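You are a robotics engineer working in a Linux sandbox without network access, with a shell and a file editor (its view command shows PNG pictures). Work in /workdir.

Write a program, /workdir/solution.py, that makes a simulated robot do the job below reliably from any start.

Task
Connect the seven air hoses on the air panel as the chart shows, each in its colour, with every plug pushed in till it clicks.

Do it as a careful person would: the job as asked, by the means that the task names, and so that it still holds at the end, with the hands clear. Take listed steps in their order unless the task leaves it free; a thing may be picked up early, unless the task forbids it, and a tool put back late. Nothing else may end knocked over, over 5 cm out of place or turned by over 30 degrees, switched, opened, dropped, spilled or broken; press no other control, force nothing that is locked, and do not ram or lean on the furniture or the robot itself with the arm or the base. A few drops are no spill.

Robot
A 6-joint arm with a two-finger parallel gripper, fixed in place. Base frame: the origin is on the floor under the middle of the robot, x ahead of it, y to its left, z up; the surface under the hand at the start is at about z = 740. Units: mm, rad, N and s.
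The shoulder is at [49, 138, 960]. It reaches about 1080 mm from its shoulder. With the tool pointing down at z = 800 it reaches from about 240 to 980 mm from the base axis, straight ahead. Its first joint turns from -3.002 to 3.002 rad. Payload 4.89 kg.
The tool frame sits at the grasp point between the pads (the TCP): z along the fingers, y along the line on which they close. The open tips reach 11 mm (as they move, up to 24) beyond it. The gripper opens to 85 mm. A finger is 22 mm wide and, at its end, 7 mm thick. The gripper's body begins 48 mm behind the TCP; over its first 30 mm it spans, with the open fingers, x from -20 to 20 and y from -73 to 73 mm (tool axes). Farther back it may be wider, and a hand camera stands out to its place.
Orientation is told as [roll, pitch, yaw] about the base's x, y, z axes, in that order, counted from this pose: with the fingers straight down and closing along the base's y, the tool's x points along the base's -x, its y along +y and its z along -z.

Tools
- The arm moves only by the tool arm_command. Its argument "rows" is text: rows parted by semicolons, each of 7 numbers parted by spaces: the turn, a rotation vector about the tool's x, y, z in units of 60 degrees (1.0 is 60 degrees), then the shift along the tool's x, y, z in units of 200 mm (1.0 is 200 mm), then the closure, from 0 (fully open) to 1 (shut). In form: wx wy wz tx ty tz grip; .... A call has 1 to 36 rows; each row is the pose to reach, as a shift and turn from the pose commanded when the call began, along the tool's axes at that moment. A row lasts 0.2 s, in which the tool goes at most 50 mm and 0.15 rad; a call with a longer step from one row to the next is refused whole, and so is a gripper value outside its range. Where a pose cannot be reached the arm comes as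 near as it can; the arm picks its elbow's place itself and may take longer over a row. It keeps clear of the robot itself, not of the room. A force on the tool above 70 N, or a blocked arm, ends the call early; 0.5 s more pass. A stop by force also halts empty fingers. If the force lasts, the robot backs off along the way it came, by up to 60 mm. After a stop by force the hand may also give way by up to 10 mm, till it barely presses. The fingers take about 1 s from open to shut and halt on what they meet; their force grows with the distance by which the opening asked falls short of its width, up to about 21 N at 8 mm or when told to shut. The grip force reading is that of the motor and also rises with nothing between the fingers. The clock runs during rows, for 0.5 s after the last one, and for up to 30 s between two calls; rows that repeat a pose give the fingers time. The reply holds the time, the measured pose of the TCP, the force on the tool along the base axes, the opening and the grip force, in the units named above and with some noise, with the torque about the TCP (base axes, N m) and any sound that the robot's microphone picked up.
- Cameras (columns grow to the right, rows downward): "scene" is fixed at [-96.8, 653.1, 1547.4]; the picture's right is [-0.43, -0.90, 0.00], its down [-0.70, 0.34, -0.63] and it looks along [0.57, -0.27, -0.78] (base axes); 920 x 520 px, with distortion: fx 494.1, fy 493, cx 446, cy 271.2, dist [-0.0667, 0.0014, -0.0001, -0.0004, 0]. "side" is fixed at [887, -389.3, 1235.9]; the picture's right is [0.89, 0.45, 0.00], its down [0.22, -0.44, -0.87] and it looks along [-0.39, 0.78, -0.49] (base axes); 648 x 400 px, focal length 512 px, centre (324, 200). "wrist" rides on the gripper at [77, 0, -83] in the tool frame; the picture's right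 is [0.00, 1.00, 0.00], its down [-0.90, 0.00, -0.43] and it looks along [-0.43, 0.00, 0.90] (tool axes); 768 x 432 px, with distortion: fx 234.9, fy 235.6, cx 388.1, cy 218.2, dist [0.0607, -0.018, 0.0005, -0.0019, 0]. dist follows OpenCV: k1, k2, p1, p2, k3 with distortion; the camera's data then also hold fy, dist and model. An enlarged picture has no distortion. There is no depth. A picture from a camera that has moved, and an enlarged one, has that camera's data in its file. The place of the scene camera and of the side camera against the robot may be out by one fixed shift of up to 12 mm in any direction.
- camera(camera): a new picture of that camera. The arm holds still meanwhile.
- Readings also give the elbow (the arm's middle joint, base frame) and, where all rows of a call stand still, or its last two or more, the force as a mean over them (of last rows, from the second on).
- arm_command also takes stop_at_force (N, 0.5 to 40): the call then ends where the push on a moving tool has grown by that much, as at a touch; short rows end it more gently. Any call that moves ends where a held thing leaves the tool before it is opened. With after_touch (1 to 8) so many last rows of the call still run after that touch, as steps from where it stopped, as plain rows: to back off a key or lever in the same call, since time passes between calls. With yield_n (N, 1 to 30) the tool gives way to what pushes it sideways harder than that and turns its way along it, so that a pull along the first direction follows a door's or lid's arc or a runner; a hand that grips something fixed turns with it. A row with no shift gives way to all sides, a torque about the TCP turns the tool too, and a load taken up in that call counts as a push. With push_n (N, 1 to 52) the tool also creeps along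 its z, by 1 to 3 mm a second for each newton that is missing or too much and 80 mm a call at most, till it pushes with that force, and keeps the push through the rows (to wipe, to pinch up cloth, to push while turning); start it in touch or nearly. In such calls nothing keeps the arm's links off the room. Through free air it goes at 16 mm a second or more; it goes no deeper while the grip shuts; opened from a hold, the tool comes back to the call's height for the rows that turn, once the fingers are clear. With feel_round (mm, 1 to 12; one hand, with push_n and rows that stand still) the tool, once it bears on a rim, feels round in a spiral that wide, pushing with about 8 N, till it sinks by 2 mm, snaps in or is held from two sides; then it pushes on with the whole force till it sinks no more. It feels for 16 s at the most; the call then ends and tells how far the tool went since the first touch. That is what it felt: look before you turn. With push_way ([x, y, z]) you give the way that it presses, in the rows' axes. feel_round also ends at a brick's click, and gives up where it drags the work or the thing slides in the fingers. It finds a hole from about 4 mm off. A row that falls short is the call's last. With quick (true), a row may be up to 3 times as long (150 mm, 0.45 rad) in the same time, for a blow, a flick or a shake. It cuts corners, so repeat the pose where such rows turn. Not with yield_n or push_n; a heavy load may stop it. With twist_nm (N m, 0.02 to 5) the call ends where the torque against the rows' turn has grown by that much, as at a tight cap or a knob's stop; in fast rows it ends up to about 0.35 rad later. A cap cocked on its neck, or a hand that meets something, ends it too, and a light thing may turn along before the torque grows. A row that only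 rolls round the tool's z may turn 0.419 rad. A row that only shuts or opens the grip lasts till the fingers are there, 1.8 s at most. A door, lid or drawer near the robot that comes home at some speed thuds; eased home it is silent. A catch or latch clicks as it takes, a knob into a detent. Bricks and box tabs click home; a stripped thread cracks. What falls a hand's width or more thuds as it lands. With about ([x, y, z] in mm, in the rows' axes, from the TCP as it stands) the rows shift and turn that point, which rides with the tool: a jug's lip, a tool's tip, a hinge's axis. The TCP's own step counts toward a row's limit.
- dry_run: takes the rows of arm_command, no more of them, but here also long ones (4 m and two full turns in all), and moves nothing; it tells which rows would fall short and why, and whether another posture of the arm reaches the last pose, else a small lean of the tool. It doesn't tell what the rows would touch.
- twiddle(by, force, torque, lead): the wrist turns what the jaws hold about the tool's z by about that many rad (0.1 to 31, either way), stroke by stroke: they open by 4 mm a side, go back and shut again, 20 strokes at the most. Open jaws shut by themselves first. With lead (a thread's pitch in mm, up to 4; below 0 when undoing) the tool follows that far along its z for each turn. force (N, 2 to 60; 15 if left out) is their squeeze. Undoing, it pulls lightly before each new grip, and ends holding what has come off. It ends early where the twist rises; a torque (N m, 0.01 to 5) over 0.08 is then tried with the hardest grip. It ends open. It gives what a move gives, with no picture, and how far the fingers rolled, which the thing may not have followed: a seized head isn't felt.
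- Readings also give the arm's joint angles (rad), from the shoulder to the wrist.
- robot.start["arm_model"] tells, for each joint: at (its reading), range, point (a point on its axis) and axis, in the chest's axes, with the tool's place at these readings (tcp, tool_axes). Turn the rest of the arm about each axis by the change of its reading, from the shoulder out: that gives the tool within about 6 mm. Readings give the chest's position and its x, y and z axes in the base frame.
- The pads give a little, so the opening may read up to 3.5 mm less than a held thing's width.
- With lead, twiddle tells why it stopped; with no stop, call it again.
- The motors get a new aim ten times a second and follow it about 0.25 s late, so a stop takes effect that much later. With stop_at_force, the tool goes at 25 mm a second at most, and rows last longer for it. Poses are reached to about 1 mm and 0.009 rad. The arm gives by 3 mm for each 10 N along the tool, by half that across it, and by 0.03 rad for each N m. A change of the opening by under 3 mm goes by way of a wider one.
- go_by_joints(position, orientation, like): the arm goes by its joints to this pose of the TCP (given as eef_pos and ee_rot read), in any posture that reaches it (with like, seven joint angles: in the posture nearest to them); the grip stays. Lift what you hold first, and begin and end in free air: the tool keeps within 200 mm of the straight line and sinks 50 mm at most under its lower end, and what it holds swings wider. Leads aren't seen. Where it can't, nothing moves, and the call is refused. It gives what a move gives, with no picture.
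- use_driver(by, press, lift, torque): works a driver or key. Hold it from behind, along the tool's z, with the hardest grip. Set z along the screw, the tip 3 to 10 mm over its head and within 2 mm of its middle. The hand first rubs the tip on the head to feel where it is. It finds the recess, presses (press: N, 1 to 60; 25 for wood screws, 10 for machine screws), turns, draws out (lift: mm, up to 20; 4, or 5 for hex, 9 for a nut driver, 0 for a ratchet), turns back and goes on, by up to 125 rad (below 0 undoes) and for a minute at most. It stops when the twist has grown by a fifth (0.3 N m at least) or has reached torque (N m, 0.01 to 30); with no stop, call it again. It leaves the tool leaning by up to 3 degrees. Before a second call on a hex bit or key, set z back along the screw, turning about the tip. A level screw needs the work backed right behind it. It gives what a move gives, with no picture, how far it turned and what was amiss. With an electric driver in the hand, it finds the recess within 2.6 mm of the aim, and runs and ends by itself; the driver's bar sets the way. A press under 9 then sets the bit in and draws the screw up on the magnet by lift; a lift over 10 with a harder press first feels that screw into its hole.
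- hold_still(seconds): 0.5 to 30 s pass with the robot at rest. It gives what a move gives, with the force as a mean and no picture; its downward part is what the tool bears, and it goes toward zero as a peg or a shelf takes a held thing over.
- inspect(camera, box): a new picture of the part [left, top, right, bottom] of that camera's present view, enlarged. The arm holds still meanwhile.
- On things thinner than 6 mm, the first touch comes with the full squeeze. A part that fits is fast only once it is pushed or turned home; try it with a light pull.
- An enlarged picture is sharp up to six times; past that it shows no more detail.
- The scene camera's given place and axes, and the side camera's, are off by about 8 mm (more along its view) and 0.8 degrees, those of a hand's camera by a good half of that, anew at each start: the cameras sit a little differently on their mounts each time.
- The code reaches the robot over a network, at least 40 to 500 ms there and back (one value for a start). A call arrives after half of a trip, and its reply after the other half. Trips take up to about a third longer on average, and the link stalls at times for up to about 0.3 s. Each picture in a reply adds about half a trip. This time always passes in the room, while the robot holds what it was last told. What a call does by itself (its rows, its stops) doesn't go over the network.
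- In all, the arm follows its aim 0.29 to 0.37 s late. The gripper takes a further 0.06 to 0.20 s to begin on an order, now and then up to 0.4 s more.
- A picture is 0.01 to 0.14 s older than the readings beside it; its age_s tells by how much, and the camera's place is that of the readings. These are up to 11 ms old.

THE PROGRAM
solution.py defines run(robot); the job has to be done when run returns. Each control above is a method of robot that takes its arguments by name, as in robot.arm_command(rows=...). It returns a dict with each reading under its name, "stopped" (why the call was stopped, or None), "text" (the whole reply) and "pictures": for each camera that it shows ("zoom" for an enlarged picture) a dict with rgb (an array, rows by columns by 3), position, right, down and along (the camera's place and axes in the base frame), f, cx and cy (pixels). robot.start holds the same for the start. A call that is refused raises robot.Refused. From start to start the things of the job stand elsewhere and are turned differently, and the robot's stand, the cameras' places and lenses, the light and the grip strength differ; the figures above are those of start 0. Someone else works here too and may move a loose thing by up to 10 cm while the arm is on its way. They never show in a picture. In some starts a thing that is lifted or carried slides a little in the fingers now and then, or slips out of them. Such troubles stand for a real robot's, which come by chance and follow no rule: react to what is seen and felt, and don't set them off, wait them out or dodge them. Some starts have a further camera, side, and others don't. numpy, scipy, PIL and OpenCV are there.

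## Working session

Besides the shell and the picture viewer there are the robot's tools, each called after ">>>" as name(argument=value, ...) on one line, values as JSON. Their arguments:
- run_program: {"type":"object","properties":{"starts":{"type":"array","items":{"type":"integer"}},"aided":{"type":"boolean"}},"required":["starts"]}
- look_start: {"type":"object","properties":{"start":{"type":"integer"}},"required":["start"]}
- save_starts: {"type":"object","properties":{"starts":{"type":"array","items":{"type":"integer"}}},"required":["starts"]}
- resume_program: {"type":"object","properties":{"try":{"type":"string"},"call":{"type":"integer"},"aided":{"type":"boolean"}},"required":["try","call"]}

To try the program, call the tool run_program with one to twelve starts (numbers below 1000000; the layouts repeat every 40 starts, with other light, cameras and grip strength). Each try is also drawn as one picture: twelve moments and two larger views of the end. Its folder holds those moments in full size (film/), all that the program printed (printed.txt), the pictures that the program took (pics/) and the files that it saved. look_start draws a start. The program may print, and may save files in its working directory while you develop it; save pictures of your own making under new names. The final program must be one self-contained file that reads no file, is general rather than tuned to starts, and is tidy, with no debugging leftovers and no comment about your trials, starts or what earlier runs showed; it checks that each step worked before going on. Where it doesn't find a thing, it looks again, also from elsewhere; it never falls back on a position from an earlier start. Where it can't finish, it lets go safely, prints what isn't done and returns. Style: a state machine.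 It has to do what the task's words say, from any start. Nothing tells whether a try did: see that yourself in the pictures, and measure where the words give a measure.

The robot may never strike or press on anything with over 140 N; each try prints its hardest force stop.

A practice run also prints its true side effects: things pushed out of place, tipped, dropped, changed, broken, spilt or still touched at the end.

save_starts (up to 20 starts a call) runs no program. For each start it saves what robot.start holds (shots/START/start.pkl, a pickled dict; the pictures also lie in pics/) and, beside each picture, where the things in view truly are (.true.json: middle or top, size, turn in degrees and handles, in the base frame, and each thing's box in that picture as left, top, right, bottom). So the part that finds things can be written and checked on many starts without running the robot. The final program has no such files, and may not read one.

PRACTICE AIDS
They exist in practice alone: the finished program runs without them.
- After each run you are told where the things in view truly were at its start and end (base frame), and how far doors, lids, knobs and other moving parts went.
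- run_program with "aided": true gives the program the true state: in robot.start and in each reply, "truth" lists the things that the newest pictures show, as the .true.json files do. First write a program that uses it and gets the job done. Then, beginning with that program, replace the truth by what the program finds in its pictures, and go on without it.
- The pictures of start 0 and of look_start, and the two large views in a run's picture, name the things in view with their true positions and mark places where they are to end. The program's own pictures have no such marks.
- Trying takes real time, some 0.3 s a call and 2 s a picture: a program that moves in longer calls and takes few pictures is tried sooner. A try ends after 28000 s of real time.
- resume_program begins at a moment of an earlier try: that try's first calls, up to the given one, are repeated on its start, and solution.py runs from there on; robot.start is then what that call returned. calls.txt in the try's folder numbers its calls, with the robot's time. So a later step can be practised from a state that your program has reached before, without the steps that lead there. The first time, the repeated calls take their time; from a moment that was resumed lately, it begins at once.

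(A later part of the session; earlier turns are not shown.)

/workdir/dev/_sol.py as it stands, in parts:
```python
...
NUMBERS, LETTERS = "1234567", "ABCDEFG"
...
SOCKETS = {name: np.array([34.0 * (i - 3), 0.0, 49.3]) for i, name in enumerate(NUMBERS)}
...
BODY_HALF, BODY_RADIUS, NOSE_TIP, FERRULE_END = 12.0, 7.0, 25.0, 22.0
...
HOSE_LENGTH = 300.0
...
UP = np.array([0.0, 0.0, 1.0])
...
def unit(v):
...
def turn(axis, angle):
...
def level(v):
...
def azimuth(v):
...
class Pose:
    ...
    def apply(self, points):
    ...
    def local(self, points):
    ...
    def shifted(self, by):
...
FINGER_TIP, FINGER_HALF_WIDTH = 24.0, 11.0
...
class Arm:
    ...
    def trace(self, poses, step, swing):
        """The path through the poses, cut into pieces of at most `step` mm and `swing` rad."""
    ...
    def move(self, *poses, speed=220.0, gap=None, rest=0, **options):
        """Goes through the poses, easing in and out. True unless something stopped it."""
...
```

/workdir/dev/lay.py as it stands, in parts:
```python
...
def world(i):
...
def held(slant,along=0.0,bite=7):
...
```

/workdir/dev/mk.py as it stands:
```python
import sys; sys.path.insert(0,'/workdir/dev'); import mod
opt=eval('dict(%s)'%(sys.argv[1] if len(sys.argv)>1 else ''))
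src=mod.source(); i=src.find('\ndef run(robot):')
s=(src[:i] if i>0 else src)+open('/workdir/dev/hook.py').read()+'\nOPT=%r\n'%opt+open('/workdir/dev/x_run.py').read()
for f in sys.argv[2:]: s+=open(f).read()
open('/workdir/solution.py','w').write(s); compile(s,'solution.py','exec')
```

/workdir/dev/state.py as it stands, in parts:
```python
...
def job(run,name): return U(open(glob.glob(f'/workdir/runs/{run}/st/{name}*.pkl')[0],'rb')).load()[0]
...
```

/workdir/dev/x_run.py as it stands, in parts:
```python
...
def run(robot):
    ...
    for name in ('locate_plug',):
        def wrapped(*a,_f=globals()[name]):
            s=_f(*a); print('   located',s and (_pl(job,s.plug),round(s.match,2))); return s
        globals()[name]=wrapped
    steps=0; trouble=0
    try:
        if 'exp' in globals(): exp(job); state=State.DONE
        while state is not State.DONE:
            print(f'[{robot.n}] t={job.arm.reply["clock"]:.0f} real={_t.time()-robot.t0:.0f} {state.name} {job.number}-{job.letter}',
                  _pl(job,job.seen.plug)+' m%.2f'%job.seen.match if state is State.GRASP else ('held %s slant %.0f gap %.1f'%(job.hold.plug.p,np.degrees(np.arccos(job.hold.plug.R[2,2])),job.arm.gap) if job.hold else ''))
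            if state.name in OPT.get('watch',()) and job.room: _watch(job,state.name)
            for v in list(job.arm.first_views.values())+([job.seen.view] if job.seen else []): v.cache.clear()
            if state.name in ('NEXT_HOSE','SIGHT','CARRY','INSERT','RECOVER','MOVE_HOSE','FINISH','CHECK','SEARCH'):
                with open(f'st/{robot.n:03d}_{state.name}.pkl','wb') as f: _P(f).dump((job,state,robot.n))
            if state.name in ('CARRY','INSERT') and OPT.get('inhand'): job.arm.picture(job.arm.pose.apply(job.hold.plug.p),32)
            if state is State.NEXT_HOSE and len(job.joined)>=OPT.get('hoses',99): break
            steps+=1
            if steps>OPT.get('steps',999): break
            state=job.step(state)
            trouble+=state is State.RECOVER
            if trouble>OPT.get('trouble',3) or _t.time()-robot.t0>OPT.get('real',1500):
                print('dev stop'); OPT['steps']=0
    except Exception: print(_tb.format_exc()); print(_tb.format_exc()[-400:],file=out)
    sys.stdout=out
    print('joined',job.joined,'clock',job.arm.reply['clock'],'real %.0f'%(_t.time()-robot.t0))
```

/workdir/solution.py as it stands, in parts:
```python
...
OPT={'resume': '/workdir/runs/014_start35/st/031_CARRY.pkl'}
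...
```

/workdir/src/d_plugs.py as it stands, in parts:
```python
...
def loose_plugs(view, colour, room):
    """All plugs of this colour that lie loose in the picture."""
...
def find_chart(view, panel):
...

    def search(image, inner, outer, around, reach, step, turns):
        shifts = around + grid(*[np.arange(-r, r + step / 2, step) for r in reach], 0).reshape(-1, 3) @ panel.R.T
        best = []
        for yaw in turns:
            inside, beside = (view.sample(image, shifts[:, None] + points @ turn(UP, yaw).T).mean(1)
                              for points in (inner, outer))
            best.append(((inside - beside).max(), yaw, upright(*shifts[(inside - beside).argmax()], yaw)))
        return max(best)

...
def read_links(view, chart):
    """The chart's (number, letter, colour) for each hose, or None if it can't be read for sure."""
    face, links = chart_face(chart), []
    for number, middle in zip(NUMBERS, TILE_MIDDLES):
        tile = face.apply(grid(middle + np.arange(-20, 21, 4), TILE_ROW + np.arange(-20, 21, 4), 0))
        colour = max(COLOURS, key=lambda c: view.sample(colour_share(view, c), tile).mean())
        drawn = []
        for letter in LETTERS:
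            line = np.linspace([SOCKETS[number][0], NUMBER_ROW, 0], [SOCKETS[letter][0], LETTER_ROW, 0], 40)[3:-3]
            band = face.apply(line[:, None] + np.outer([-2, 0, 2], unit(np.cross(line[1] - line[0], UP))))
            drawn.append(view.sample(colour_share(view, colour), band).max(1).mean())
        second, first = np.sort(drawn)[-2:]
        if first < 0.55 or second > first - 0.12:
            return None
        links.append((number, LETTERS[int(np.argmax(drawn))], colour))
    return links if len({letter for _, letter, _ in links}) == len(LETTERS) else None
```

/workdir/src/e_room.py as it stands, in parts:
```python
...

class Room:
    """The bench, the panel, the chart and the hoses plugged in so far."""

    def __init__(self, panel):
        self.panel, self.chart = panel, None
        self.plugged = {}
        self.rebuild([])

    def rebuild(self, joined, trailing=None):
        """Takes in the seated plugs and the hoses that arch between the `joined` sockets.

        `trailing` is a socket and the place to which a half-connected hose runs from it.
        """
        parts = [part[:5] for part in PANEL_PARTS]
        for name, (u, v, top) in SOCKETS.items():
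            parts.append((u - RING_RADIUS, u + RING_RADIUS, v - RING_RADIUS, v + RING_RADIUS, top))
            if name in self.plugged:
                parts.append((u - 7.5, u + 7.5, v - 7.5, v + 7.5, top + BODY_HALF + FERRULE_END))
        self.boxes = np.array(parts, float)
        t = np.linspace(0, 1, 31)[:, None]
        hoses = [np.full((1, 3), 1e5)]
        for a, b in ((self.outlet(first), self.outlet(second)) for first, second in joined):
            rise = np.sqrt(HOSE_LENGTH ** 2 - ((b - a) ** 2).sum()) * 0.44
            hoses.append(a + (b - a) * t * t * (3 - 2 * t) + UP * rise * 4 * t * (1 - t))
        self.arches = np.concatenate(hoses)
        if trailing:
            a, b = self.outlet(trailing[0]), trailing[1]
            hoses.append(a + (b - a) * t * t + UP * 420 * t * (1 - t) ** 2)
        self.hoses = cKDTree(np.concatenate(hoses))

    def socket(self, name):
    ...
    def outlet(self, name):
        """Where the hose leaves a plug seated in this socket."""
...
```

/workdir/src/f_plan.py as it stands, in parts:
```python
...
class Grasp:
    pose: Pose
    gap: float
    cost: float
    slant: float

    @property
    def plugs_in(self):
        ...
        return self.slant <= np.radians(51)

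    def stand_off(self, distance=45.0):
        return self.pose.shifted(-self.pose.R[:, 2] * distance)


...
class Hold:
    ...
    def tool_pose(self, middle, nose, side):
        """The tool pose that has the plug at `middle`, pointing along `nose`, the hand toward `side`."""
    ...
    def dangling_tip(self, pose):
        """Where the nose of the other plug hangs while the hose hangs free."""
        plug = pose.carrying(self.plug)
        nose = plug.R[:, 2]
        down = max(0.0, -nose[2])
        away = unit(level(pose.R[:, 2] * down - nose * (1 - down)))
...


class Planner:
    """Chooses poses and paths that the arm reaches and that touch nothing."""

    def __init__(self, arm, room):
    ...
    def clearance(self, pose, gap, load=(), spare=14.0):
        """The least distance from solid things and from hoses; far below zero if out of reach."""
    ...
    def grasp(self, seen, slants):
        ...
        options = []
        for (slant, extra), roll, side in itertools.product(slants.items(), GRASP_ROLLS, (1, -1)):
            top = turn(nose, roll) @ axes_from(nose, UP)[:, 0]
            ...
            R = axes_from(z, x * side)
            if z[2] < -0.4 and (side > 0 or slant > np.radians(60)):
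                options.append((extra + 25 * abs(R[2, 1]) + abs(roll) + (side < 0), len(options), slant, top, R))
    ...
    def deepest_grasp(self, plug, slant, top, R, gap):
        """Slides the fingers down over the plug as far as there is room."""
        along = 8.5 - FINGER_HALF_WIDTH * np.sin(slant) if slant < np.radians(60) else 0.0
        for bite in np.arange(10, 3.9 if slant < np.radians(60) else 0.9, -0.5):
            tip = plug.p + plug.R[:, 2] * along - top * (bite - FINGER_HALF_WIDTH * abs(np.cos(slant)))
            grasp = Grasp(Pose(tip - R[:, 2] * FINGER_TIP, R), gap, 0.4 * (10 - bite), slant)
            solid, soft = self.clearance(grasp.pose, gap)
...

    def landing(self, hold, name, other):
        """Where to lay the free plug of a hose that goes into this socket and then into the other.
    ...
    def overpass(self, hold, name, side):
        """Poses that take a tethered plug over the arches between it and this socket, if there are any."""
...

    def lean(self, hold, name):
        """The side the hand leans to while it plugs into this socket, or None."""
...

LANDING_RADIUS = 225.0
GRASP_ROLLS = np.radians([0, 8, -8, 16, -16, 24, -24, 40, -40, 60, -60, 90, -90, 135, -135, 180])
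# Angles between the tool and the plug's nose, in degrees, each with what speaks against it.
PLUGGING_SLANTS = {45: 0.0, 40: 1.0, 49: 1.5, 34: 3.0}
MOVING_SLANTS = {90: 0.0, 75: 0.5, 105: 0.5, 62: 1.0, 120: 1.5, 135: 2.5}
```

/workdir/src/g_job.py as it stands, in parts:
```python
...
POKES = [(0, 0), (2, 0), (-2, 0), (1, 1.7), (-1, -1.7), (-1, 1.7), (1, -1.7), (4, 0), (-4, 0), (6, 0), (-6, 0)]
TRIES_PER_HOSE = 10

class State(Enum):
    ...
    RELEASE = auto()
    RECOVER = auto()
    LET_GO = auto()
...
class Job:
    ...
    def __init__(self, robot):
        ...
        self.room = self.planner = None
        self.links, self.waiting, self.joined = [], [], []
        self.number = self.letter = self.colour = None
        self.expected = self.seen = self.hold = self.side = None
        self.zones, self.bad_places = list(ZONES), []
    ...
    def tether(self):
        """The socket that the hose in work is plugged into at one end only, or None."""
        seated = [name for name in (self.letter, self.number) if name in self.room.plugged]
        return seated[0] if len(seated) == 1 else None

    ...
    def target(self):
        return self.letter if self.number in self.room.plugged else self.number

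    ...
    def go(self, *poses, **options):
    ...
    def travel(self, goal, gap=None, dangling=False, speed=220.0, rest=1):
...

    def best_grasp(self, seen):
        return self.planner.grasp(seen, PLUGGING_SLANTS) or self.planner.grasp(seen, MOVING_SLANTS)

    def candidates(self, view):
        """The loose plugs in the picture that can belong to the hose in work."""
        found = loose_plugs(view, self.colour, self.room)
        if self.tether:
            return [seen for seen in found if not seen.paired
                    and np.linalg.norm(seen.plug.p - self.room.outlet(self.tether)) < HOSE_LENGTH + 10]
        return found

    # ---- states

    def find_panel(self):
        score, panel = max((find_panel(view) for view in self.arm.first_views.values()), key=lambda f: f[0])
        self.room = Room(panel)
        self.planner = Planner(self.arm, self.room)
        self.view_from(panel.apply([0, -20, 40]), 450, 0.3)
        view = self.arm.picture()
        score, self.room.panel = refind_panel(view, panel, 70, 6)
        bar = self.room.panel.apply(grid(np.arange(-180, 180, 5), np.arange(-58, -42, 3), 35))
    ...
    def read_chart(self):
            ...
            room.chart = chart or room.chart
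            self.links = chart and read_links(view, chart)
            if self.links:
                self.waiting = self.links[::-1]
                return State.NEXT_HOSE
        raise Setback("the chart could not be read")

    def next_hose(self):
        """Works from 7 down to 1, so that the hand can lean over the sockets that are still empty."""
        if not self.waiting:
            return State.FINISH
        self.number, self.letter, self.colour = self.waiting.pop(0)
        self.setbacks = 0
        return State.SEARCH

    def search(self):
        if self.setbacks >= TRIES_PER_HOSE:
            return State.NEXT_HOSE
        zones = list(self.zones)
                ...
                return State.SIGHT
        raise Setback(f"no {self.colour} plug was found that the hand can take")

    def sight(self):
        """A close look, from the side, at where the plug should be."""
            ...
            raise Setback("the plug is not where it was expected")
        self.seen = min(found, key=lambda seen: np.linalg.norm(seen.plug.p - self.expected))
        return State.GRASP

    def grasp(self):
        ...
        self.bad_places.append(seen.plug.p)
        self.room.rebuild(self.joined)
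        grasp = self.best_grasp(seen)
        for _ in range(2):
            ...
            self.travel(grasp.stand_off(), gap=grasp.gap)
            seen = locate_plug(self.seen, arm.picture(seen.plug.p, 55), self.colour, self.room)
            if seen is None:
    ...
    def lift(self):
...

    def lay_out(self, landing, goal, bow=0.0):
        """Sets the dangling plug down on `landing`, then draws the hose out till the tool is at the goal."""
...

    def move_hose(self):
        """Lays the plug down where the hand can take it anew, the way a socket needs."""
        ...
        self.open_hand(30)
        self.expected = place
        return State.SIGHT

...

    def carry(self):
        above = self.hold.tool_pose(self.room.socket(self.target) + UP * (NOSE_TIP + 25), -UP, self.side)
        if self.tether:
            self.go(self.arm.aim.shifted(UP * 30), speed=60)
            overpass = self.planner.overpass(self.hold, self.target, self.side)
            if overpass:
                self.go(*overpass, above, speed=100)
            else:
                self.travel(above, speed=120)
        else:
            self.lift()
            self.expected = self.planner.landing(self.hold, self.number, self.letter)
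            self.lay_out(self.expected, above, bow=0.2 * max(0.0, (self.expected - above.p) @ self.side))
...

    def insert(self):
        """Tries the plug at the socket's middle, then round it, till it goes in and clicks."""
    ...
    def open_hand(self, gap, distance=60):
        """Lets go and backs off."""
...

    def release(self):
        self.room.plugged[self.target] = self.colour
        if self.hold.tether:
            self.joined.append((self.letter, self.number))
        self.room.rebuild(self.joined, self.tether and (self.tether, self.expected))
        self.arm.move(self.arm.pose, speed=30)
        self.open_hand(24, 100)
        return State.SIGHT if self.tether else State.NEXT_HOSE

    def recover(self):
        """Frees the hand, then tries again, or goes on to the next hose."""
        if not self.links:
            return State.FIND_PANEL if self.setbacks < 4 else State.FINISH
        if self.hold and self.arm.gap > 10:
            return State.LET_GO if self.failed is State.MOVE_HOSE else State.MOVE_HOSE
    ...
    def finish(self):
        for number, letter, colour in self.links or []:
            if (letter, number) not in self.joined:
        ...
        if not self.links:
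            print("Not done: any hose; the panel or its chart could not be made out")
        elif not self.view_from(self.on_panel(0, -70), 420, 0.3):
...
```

View /workdir/view/a.jpg

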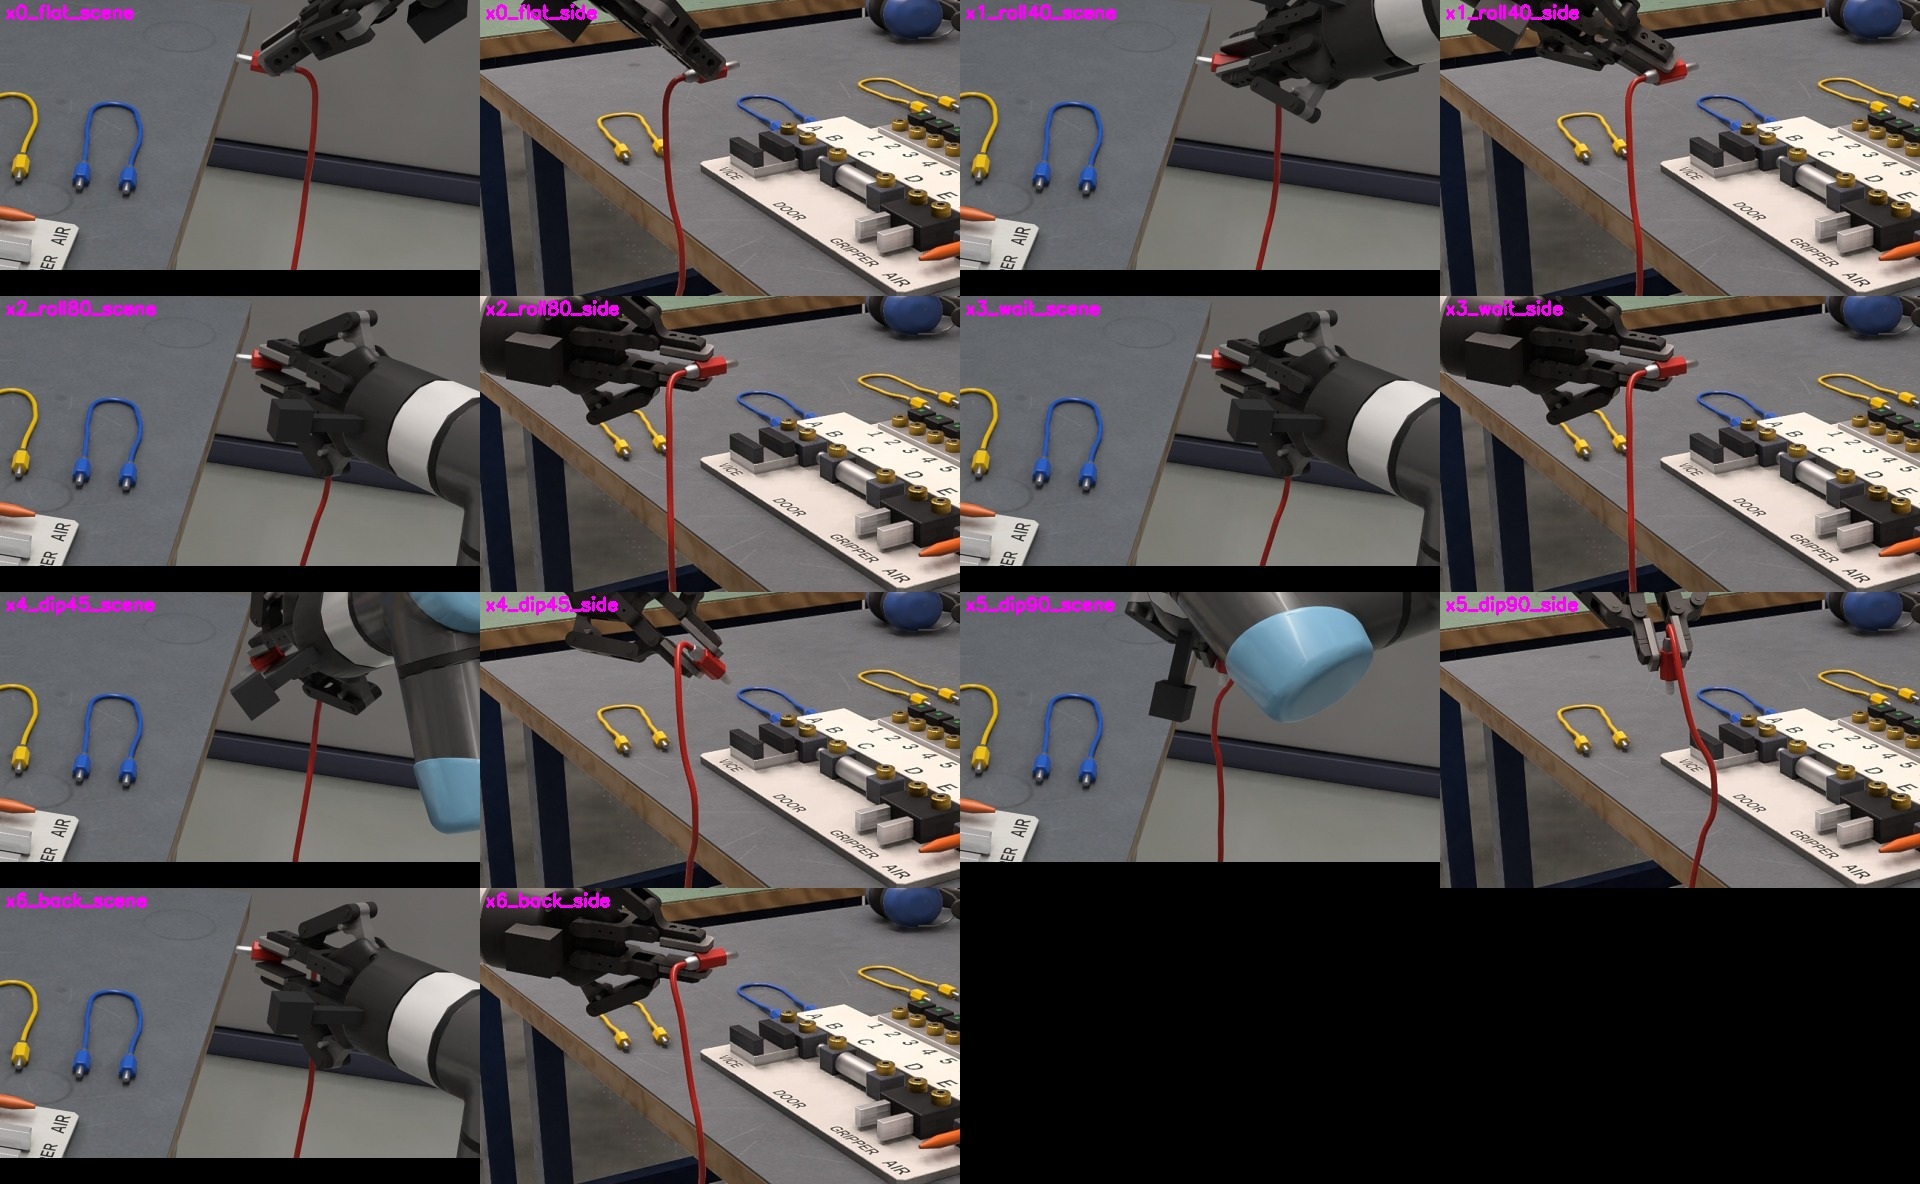

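```bash
cd /workdir; cp -r src /tmp/src_N
python3 - <<'E'
import re
def sub(p,a,b,n=1):
    s=open(p).read(); assert a in s,(p,a); open(p,'w').write(s.replace(a,b))
def cut(p,a,b,new=''):
    s=open(p).read(); i=s.index(a); j=s.index(b,i) if b else len(s); open(p,'w').write(s[:i]+new+s[j:])
# ---- room
p='src/e_room.py'
cut(p,'class Room:','        parts = [part','''@dataclass(eq=False)
class Link:
    """A hose as the chart asks for it; `free` is where its other plug lies while only one is in."""
    number: str
    letter: str
    colour: str
    free: np.ndarray = None


class Room:
    """The bench, the panel, the chart and the hoses plugged in so far."""

    def __init__(self, panel):
        self.panel, self.chart = panel, None
        self.links, self.plugged = [], set()
        self.rebuild()

    def seated(self, link):
        return [name for name in (link.number, link.letter) if name in self.plugged]

    def half_joined(self):
        return [link for link in self.links if len(self.seated(link)) == 1]

    def rebuild(self, in_work=None):
        """Takes in the seated plugs and their hoses, but for the hose in work."""
''')
cut(p,'        hoses = [np.full','        self.hoses = cKD','''        hoses = [np.full((1, 3), 1e5)]
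        for link in self.links:
            ends = [self.outlet(name) for name in self.seated(link)]
            if len(ends) == 2:
                rise = np.sqrt(HOSE_LENGTH ** 2 - ((ends[1] - ends[0]) ** 2).sum()) * 0.44
                hoses.append(ends[0] + (ends[1] - ends[0]) * t * t * (3 - 2 * t) + UP * rise * 4 * t * (1 - t))
            elif ends and link is not in_work:
                hoses.append(ends[0] + (link.free - ends[0]) * t + UP * 100 * t * (1 - t) ** 2)
''')
sub('src/d_plugs.py','links.append((number, LETTERS[int(np.argmax(drawn))], colour))','links.append(Link(number, LETTERS[int(np.argmax(drawn))], colour))')
sub('src/d_plugs.py','len({letter for _, letter, _ in links})','len({link.letter for link in links})')
sub('src/d_plugs.py',"""The chart's (number, letter, colour) for each hose, or None if it can't be read for sure.""","""The hoses that the chart asks for, or None if it can't be read for sure.""")
# ---- plan
p='src/f_plan.py'
cut(p,'''    slant: float

    @property''','    def stand_off','''    plugs_in: bool = True

''')
cut(p,'        nose = plug.R[:, 2]\n        down','\n\nclass Planner','''        nose, hand = plug.R[:, 2], plug.R[:, 0]
        return plug.p - level(37 * nose + 27 * hand) - UP * (HOSE_LENGTH + 28 + 56 * min(0.0, nose[2]))
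''')
sub(p,"along = 8.5 - FINGER_HALF_WIDTH * np.sin(slant) if slant < np.radians(60) else 0.0","along = 8.5 - FINGER_HALF_WIDTH * np.sin(slant)")
sub(p,"3.9 if slant < np.radians(60) else 0.9","3.9 if slant < np.radians(70) else 0.9")
sub(p,"(side > 0 or slant > np.radians(60))","(side > 0 or slant > np.radians(70))")
sub(p,"gap, 0.4 * (10 - bite), slant)","gap, 0.4 * (10 - bite))")
cut(p,'    def landing(','    def lean(','''    def landing(self, link):
        """Where to lay a hose's free plug: in front of the panel, to the left of those already there."""
        panel = self.room.panel
        taken = [panel.local(other.free)[0] for other in self.room.half_joined()]
        offset = min([45 - 18 * len(taken)] + [u - 50 - SOCKETS[link.number][0] for u in taken])
        return panel.apply([SOCKETS[link.number][0] + max(offset, -40), LANDING_ROW, 0])

''')
cut(p,'LANDING_RADIUS = 225','GRASP_ROLLS','LANDING_ROW = -240.0\n')
cut(p,'PLUGGING_SLANTS =',None,'''NUMBER_SLANTS = {45: 0.0, 40: 1.0, 49: 1.5, 34: 3.0}
LETTER_SLANTS = {61: 0.0, 55: 0.7, 48: 1.5, 40: 3.0}
MOVING_SLANTS = {90: 0.0, 75: 0.5, 105: 0.5, 120: 1.5, 135: 2.5}


def work_order(links):
    """Each link twice, for its number and then for its letter.

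    Links that cross form a group. Its numbers are plugged from right to left, so that the hand leans
    over empty sockets. Then come its letters, the farthest aside first, so that no hose has to
    swing round a plug that is already in.
    """
    order, group, rest = [], [], sorted(links, key=lambda link: link.number)
    while rest:
        group.append(rest.pop())
        if all(other.letter < link.letter for other in rest for link in group):
            order += group + sorted(group, key=lambda link: -abs(SOCKETS[link.letter][0] - SOCKETS[link.number][0] - 30))
            group = []
    return order
''')
# ---- job
p='src/g_job.py'
sub(p,'''        self.links, self.waiting, self.joined = [], [], []
        self.number = self.letter = self.colour = None
        self.expected = self.seen''','''        self.waiting = []
        self.link = self.expected = self.seen''')
sub(p,'''        seated = [name for name in (self.letter, self.number) if name in self.room.plugged]
''','''        seated = self.room.seated(self.link)
''')
sub(p,"return self.letter if self.number in self.room.plugged else self.number","return self.link.letter if self.link.number in self.room.plugged else self.link.number")
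cut(p,'    def best_grasp','    # ---- states','''    def best_grasp(self, seen):
        """A grasp that suits the socket, else one that at least lets the plug be moved, or None."""
        grasp = self.planner.grasp(seen, NUMBER_SLANTS if self.target in NUMBERS else LETTER_SLANTS)
        if grasp is None and (grasp := self.planner.grasp(seen, MOVING_SLANTS)):
            grasp.plugs_in = False
        return grasp

    def candidates(self, view):
        """The loose plugs in the picture that can belong to the hose in work."""
        found = loose_plugs(view, self.link.colour, self.room)
        for other in self.room.half_joined():
            if other is not self.link and other.colour == self.link.colour:
                reach = np.linalg.norm(self.link.free - other.free) / 2 if self.tether else 80
                found = [seen for seen in found if np.linalg.norm(seen.plug.p - other.free) > reach]
        if self.tether:
            return [seen for seen in found if not seen.paired
                    and np.linalg.norm(seen.plug.p - self.room.outlet(self.tether)) < HOSE_LENGTH + 10]
        return found

''')
sub(p,'''            self.links = chart and read_links(view, chart)
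            if self.links:
                self.waiting = self.links[::-1]
''','''            links = chart and read_links(view, chart)
            if links:
                room.links, self.waiting = links, work_order(links)
''')
cut(p,'    def next_hose','    def search','''    def next_hose(self):
        if not self.waiting:
            return State.FINISH
        self.link, self.setbacks = self.waiting.pop(0), 0
        self.room.rebuild()
        if self.tether:
            self.expected = self.link.free
            return State.SIGHT
        return State.SEARCH

''')
sub(p,"no {self.colour} plug","no {self.link.colour} plug")
sub(p,"self.room.rebuild(self.joined)\n        grasp","self.room.rebuild(in_work=self.link)\n        grasp")
sub(p,"55), self.colour,","55), self.link.colour,")
sub(p,'''        self.seen = min(found, key=lambda seen: np.linalg.norm(seen.plug.p - self.expected))
''','''        self.seen = min(found, key=lambda seen: np.linalg.norm(seen.plug.p - self.expected))
        self.link.free = self.seen.plug.p
''')
cut(p,'    def lay_out','    def move_hose','''    def lay_out(self, landing, goal, tilt=0.0):
        """Sets the dangling plug down on `landing`, then draws the hose out till the tool is at the goal.

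        At first the held plug's tail is tilted toward the landing, which turns the hose's bend that way.
        """
        middle = goal.apply(self.hold.plug.p)
        back = unit(level(landing - middle))

        def tilted(share):
            R = turn(np.cross(UP, back), tilt * share)
            return Pose(middle + R @ (goal.p - middle), R @ goal.R)

        start = landing - self.hold.dangling_tip(tilted(1))
        self.travel(tilted(1).shifted(start + UP * 40), dangling=True, speed=150, rest=6)
        self.go(*[tilted(share).shifted(level(start) * out + UP * start[2] * height)
                  for out, height, share in LAYING_PATH], speed=100)

''')
sub(p,"self.expected = place\n        return State.SIGHT","self.expected = self.link.free = place\n        return State.SIGHT")
cut(p,'    def carry','    def insert','''    def carry(self):
        above = self.hold.tool_pose(self.room.socket(self.target) + UP * (NOSE_TIP + 14), -UP, self.side)
        if self.tether:
            self.go(self.arm.aim.shifted(UP * 30), speed=60)
            self.travel(above.shifted(UP * 12), speed=120)
        else:
            self.lift()
            self.link.free = self.expected = self.planner.landing(self.link)
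            self.lay_out(self.expected, above, tilt=np.radians(50))
        return State.INSERT

''')
cut(p,'    def release','    def recover','''    def release(self):
        self.room.plugged.add(self.target)
        self.room.rebuild()
        self.arm.move(self.arm.pose, speed=30)
        self.open_hand(24, 100)
        return State.NOTE_END if self.tether and self.waiting[:1] != [self.link] else State.NEXT_HOSE

    def note_end(self):
        """Looks where the free plug has come to lie, to know it later among the others."""
        self.sight()
        return State.NEXT_HOSE

''')
sub(p,"    RECOVER = auto()","    NOTE_END = auto()\n    RECOVER = auto()")
sub(p,"        if not self.links:\n            return State.FIND_PANEL if self.setbacks < 4 else State.FINISH\n","        if self.link is None:\n            return State.FIND_PANEL if self.setbacks < 4 else State.FINISH\n        if self.failed is State.NOTE_END:\n            return State.NEXT_HOSE\n")
cut(p,'        for number, letter, colour in self.links or','            print("Not done: any','''        for link in self.room.links:
            if len(self.room.seated(link)) < 2:
                print(f"Not done: {link.colour} hose {link.number}-{link.letter}")
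        if not self.room.links:
''')
sub(p,"TRIES_PER_HOSE = 10","""# The hand's way while it lays a hose out: the shares that are left of the distance, the height and the tilt.
LAYING_PATH = [(1, 1, 1), (0.72, 0.9, 1), (0.5, 0.65, 0.9), (0.33, 0.33, 0.6), (0.2, 0.08, 0.25), (0.1, 0.02, 0), (0, 0, 0)]
TRIES_PER_HOSE = 10""")
p='dev/x_run.py'
sub(p,"{job.number}-{job.letter}","{job.link and job.link.number+job.link.letter}")
sub(p,"len(job.joined)>=OPT.get('hoses',99)","len(job.room.plugged)>=OPT.get('plugs',99)")
sub(p,"print('joined',job.joined,","print('plugged',''.join(sorted(job.room.plugged)),")
sub(p,"            trouble+=state","            if state is State.NEXT_HOSE and job.link and job.tether and job.link.free is not None: print('   free',job.room.panel.local(job.link.free).round())\n            trouble+=state")
E
cat > /tmp/t4.py <<'E'
from lay import *
links=[S.Link(*t) for t in (('1','D','blue'),('2','C','yellow'),('3','A','blue'),('4','B','yellow'),('5','F','yellow'),('6','E','blue'),('7','G','red'))]
print([l.number for l in S.work_order(links)])
h=held(45); bad={}
for i in range(40):
    j=world(i); j.hold=h; j.room.links=links; j.arm.gap=16
    for l in S.work_order(links):
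        if l.number in j.room.plugged: j.room.plugged.add(l.letter); j.room.rebuild(); continue
        l.free=j.planner.landing(l); side=j.planner.lean(h,l.number)
        above=h.tool_pose(j.room.socket(l.number)+S.UP*39,-S.UP,side); rec=[]
        j.travel=lambda g,**k: rec.append(g); j.go=lambda *p,**k: rec.extend(p)
        j.lay_out(l.free,above,np.radians(50))
        c=[j.planner.clearance(p,16,spare=3)[0] for p in j.arm.trace(rec,20,0.1)]
        if i==0: print(l.number,j.room.panel.local(l.free).round(),np.round(min(c)))
        if min(c)<5: bad.setdefault(i,[]).append((l.number,int(np.argmin(c)),len(c),round(min(c)),round(np.degrees(S.azimuth(side@j.room.panel.R)))))
        j.room.plugged.add(l.number); j.room.rebuild()
for k,v in bad.items(): print(k,world(k).room.panel.p.round(),v)
E
dev/py /tmp/t4.py
```

```text
['7', '7', '6', '5', '5', '6', '4', '3', '2', '1', '3', '4', '1', '2']
7 [ 147. -240.    0.] 28.0
6 [ 113. -240.    0.] 22.0
5 [  61. -240.    0.] 22.0
4 [  45. -240.    0.] 22.0
3 [  -7. -240.    0.] 22.0
2 [ -59. -240.    0.] 22.0
1 [-111. -240.    0.] 22.0
```

```bash
cd /workdir; python3 dev/mk.py "watch=('NEXT_HOSE','RECOVER'),cams=('side','scene'),inhand=0,trouble=4,real=1500"
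```

```text
(no output)
```

>>> run_program(starts=[0,35])

```text
start 0: the program ran to its end; ended at 390 s after 228 calls; force stops 0; side effects: ap blue hose2 a on the floor; ap blue hose2 b on the floor; picture: runs/018_start0/film.png
truly, at the start (base frame, mm): blue air hose middle [221.0, 602.0, 745.0]; blue hose plug middle [314.0, 576.0, 747.0], turned -99.0 degrees; blue hose plug middle [319.0, 619.0, 747.0], turned 160.0 degrees; yellow air hose middle [780.0, 110.0, 744.0]; yellow hose plug middle [689.0, 144.0, 747.0], turned 125.0 degrees; yellow hose plug middle [713.0, 182.0, 747.0], turned 129.0 degrees; blue air hose middle [657.0, 7.0, 744.0]; blue hose plug middle [576.0, 63.0, 747.0], turned 137.0 degrees; blue hose plug middle [608.0, 93.0, 747.0], turned 134.0 degrees; yellow air hose middle [96.0, 529.0, 744.0]; yellow hose plug middle [173.0, 463.0, 747.0], turned 165.0 degrees; yellow hose plug middle [188.0, 504.0, 747.0], turned 140.0 degrees; yellow air hose middle [425.0, 688.0, 744.0]; yellow hose plug middle [515.0, 648.0, 747.0], turned 177.0 degrees; yellow hose plug middle [524.0, 691.0, 747.0], turned 162.0 degrees; blue air hose middle [841.0, 145.0, 744.0]
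truly, at the end (base frame, mm): blue air hose middle [606.0, 300.0, 877.0]; blue hose plug middle [605.0, 368.0, 801.0], turned 127.0 degrees; blue hose plug middle [543.0, 280.0, 798.0], turned -134.0 degrees; yellow air hose middle [780.0, 110.0, 744.0]; yellow hose plug middle [689.0, 144.0, 747.0], turned 125.0 degrees; yellow hose plug middle [713.0, 182.0, 747.0], turned 129.0 degrees; blue air hose middle [415.0, -94.0, 10.0]; blue hose plug middle [510.0, -76.0, 7.0], turned 122.0 degrees; blue hose plug middle [487.0, -22.0, 7.0], turned 143.0 degrees; yellow air hose middle [611.0, 317.0, 878.0]; yellow hose plug middle [581.0, 392.0, 801.0], turned 126.0 degrees; yellow hose plug middle [571.0, 254.0, 797.0], turned -101.0 degrees; yellow air hose middle [425.0, 688.0, 744.0]; yellow hose plug middle [515.0, 648.0, 747.0], turned 177.0 degrees; yellow hose plug middle [524.0, 691.0, 747.0], turned 162.0 degrees; blue air hose middle [841.0, 145.0, 744.0]
plugged 567EFG clock 386.3 real 489

start 35: the program ran to its end; ended at 1017 s after 497 calls; force stops 0; side effects: none; picture: runs/018_start35/film.png
truly, at the start (base frame, mm): blue air hose middle [532.0, 609.0, 744.0]; blue hose plug middle [572.0, 519.0, 747.0], turned 131.0 degrees; blue hose plug middle [607.0, 545.0, 747.0], turned 126.0 degrees; yellow air hose middle [1012.0, 48.0, 744.0]; yellow hose plug middle [922.0, 86.0, 747.0], turned 150.0 degrees; yellow hose plug middle [948.0, 122.0, 747.0], turned 140.0 degrees; blue air hose middle [943.0, -34.0, 744.0]; blue hose plug middle [855.0, 8.0, 747.0], turned 145.0 degrees; blue hose plug middle [882.0, 43.0, 747.0], turned 142.0 degrees; yellow air hose middle [388.0, 490.0, 744.0]; yellow hose plug middle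 [423.0, 398.0, 747.0], turned 132.0 degrees; yellow hose plug middle [459.0, 422.0, 747.0], turned 117.0 degrees; yellow air hose middle [671.0, 725.0, 744.0]; yellow hose plug middle [722.0, 641.0, 747.0], turned 143.0 degrees; yellow hose plug middle [754.0, 671.0, 747.0], turned 127.0 degrees; blue air hose middle [1065.0, 103.0, 744.0]
truly, at the end (base frame, mm): blue air hose middle [856.0, 263.0, 875.0]; blue hose plug middle [853.0, 332.0, 801.0], turned 130.0 degrees; blue hose plug middle [790.0, 244.0, 798.0], turned -136.0 degrees; yellow air hose middle [748.0, 353.0, 867.0]; yellow hose plug middle [757.0, 428.0, 801.0], turned -54.0 degrees; yellow hose plug middle [686.0, 349.0, 797.0], turned -130.0 degrees; blue air hose middle [697.0, 390.0, 872.0]; blue hose plug middle [781.0, 404.0, 802.0], turned -55.0 degrees; blue hose plug middle [611.0, 424.0, 797.0], turned -134.0 degrees; yellow air hose middle [858.0, 278.0, 875.0]; yellow hose plug middle [829.0, 356.0, 801.0], turned 124.0 degrees; yellow hose plug middle [817.0, 218.0, 797.0], turned -123.0 degrees; yellow air hose middle [724.0, 362.0, 881.0]; yellow hose plug middle [805.0, 380.0, 802.0], turned 154.0 degrees; yellow hose plug middle [640.0, 394.0, 797.0], turned -135.0 degrees; blue air hose middle [736.0, 360.0, 878.0]
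plugged 1234567ABCDEFG clock 1016.7 real 990
```

```bash
cd /workdir; N=70 python3 dev/lg.py 018_start0; echo; N=70 python3 dev/lg.py 018_start35
```

```text
[0] t=0 FIND_PANEL None
[2] t=4 CALIBRATE None
[14] t=22 READ_CHART None
[18] t=25 SEARCH 7G
[22] t=32 GRASP 7G (-274.2 -142.6 6.9) yaw 26 pitch 0 m0.90 > ((-274.4 -142.4 7.0) yaw 26 pitch -0, 0.88)
[29] t=44 CARRY 7G slant 45 gap 15.6
   pokes 1: -12.2/9!
   free [ 147. -240.    0.]
SIGHT: the plug is not where it was expected
[50] t=84 SEARCH 7G
[54] t=91 GRASP 7G (133.1 -214.8 7.1) yaw -104 pitch 0 m0.86 > ((133.1 -215.4 7.8) yaw -109 pitch 15, 0.91) > ((132.7 -218.0 9.6) yaw -108 pitch 9, 0.83)
[63] t=104 CARRY 7G slant 40 gap 15.0
   pokes 2: 0.5/11 -11.9/12!
[82] t=131 SEARCH 6E
[87] t=141 GRASP 6E (263.8 -236.9 7.0) yaw 178 pitch -0 m0.96 > ((263.4 -237.0 7.0) yaw 178 pitch -0, 0.85)
[94] t=152 CARRY 6E slant 45 gap 15.9
CARRY: there is no clear way
[97] t=157 MOVE_HOSE 6E slant 45 gap 15.9
MOVE_HOSE: there is no room to lift the hose
[99] t=157 LET_GO 6E slant 45 gap 15.9
[104] t=180 SEARCH 6E
[109] t=190 GRASP 6E (-263.9 -80.9 7.0) yaw 45 pitch 0 m1.00 > ((-263.5 -81.0 7.0) yaw 45 pitch -0, 0.88)
[116] t=202 CARRY 6E slant 45 gap 15.8
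   pokes 1: -12.1/10!
[130] t=236 NOTE_END 6E
   free [  90. -214.    7.]
[135] t=243 SEARCH 5F
[139] t=251 GRASP 5F (-307.2 -237.5 7.0) yaw 10 pitch 0 m1.00 > ((-307.1 -237.5 7.0) yaw 10 pitch -0, 0.9)
[146] t=263 CARRY 5F slant 45 gap 16.3
   pokes 1: -11.8/9!
   free [  40. -240.    0.]
[165] t=303 GRASP 5F (42.9 -219.3 16.1) yaw -123 pitch 29 m1.00 > ((42.9 -216.1 11.4) yaw -121 pitch 25, 0.95)
[172] t=312 CARRY 5F slant 61 gap 14.4
   pokes 3: -0.9/13 -0.3/10 -13.7/14!
SIGHT: the plug is not where it was expected
[198] t=345 SEARCH 6E
[203] t=354 GRASP 6E (79.3 -218.3 7.1) yaw -106 pitch 0 m0.78 > ((79.0 -220.4 8.6) yaw -111 pitch 15, 0.91) > ((79.0 -220.9 9.1) yaw -111 pitch 15, 0.91)
[212] t=366 CARRY 6E slant 61 gap 15.9
   pokes 1: -11.6/9!
[226] t=386 SEARCH 4B
SEARCH: no yellow plug was found that the hand can take
dev stop

[0] t=0 FIND_PANEL None
[2] t=4 CALIBRATE None
[14] t=26 READ_CHART None
[18] t=29 SEARCH 7G
[22] t=38 GRASP 7G (-314.4 -164.2 7.0) yaw -11 pitch -0 m1.00 > ((-314.4 -164.2 7.0) yaw -11 pitch -0, 0.91)
[29] t=51 CARRY 7G slant 45 gap 16.1
   pokes 1: -11.1/10!
   free [ 147. -240.    0.]
[48] t=95 GRASP 7G (131.6 -220.0 7.0) yaw -105 pitch 0 m0.90 > ((132.0 -222.1 9.0) yaw -109 pitch 9, 0.89)
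[55] t=107 CARRY 7G slant 61 gap 14.1
   pokes 1: -10.6/9!
[69] t=130 SEARCH 6E
[74] t=141 GRASP 6E (-264.6 -66.5 7.0) yaw -9 pitch -0 m1.00 > ((-264.6 -66.7 7.0) yaw -9 pitch -0, 0.93)
[81] t=155 CARRY 6E slant 45 gap 15.8
   pokes 1: -13./11!
[96] t=192 NOTE_END 6E
   free [  93. -224.   16.]
[101] t=199 SEARCH 5F
[105] t=209 GRASP 5F (-284.1 -257.7 7.0) yaw -11 pitch -0 m1.00 > ((-284.1 -258.0 7.0) yaw -11 pitch -0, 0.91)
[112] t=222 CARRY 5F slant 45 gap 16.4
   pokes 1: -12.9/13!
   free [  43. -240.    0.]
[132] t=268 GRASP 5F (1.6 -212.4 7.1) yaw -116 pitch -0 m0.94 > ((1.6 -215.2 9.2) yaw -127 pitch 16, 0.92) > ((1.5 -216.2 9.7) yaw -126 pitch 15, 0.91)
[141] t=284 CARRY 5F slant 61 gap 15.6
   pokes 1: -12.3/9!
[158] t=313 GRASP 6E (92.6 -213.5 7.1) yaw -103 pitch 0 m0.82 > ((92.4 -216.5 9.2) yaw -106 pitch 17, 0.91) > ((92.4 -216.7 9.2) yaw -106 pitch 16, 0.91)
[167] t=328 CARRY 6E slant 61 gap 16.3
   pokes 1: -12.2/10!
[181] t=352 SEARCH 4B
[186] t=363 GRASP 4B (-244.6 125.9 7.0) yaw -1 pitch 0 m0.87 > ((-244.7 124.9 7.0) yaw -2 pitch -0, 0.89)
[193] t=376 MOVE_HOSE 4B slant 90 gap 15.1
[202] t=404 GRASP 4B (-289.2 -129.2 7.0) yaw -1 pitch -0 m0.96 > ((-289.3 -129.3 7.0) yaw -0 pitch -0, 0.9)
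[209] t=417 CARRY 4B slant 45 gap 15.5
   pokes 1: -10.9/10!
[223] t=453 NOTE_END 4B
   free [  27. -241.    7.]
[228] t=460 SEARCH 3A
[234] t=474 GRASP 3A (299.8 -227.4 7.0) yaw -174 pitch -0 m1.00 > ((299.7 -227.1 7.0) yaw -174 pitch -0, 0.89)
[241] t=487 MOVE_HOSE 3A slant 90 gap 16.0
[251] t=520 GRASP 3A (-290.0 -127.3 7.0) yaw -13 pitch 0 m0.98 > ((-290.3 -129.1 8.9) yaw -4 pitch 9, 0.82)
[258] t=534 CARRY 3A slant 45 gap 16.1
   pokes 1: -11.7/9!
[272] t=570 NOTE_END 3A
   free [   5. -226.   16.]
[277] t=577 SEARCH 2C
SIGHT: the plug is not where it was expected
[283] t=585 SEARCH 2C
[287] t=593 GRASP 2C (292.6 -124.1 7.0) yaw -171 pitch -0 m1.00 > ((292.7 -124.0 7.0) yaw -172 pitch -0, 1.0)
[294] t=606 MOVE_HOSE 2C slant 90 gap 16.2
[304] t=640 GRASP 2C (-290.1 -127.8 7.0) yaw -8 pitch -0 m0.98 > ((-290.5 -129.1 8.4) yaw -2 pitch 6, 0.79)
[311] t=654 CARRY 2C slant 45 gap 16.1
   pokes 1: -12.5/13!
[326] t=692 NOTE_END 2C
   free [ -16. -223.   17.]
[331] t=698 SEARCH 1D
[335] t=706 GRASP 1D (283.8 -24.3 7.0) yaw 174 pitch 0 m1.00 > ((283.5 -24.2 7.0) yaw 174 pitch -0, 0.98)
[342] t=720 MOVE_HOSE 1D slant 105 gap 14.8
[352] t=754 GRASP 1D (-290.7 -125.7 7.0) yaw -11 pitch -0 m0.98 > ((-290.9 -127.1 8.5) yaw -6 pitch 5, 0.91)
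[359] t=768 CARRY 1D slant 45 gap 16.0
   pokes 1: -12.2/13!
[374] t=806 NOTE_END 1D
   free [ -90. -232.   15.]
[381] t=816 GRASP 3A (6.6 -216.5 7.1) yaw -100 pitch 0 m0.81 > ((6.6 -219.4 10.3) yaw -103 pitch 15, 0.91) > ((6.6 -219.0 10.0) yaw -103 pitch 14, 0.91)
[390] t=832 CARRY 3A slant 61 gap 16.2
   pokes 2: -0.3/10 -12.1/10!
[412] t=869 GRASP 4B (26.3 -242.3 7.0) yaw -95 pitch 0 m0.92 > ((26.7 -242.2 7.0) yaw -96 pitch -0, 0.96)
[419] t=881 CARRY 4B slant 61 gap 16.2
   pokes 1: -12.9/11!
[437] t=913 GRASP 1D (-88.5 -223.8 7.0) yaw -108 pitch 0 m0.90 > ((-88.4 -224.0 7.7) yaw -110 pitch 8, 0.88)
[444] t=926 CARRY 1D slant 61 gap 16.1
```

```bash
cd /workdir; python3 dev/lg.py 018_start35 444 600; cd runs/018_start35; ls *.jpg | tail -12 | tr '\n' ' '; python3 ../../dev/tile.py ../../view/a.jpg 3 620 $(ls *NEXT_HOSE_side.jpg | sed -n '3p;5p;7p;9p;11p;12p;13p;14p;15p')
```

```text
[444] t=926 CARRY 1D slant 61 gap 16.1
   pokes 4: 0.8/12 -0.8/9 -0.8/12 -12.2/10!
[474] t=975 GRASP 2C (-29.8 -223.4 7.0) yaw -101 pitch 0 m0.94 > ((-29.7 -224.4 8.2) yaw -103 pitch 9, 0.89)
[481] t=988 CARRY 2C slant 61 gap 16.3
   pokes 1: -12.4/9!
[495] t=1010 FINISH 2C
w329_NEXT_HOSE_side.jpg w330_NEXT_HOSE_scene.jpg w377_NEXT_HOSE_side.jpg w378_NEXT_HOSE_scene.jpg w407_NEXT_HOSE_side.jpg w408_NEXT_HOSE_scene.jpg w432_NEXT_HOSE_side.jpg w433_NEXT_HOSE_scene.jpg w469_NEXT_HOSE_side.jpg w470_NEXT_HOSE_scene.jpg w493_NEXT_HOSE_side.jpg w494_NEXT_HOSE_scene.jpg 
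```

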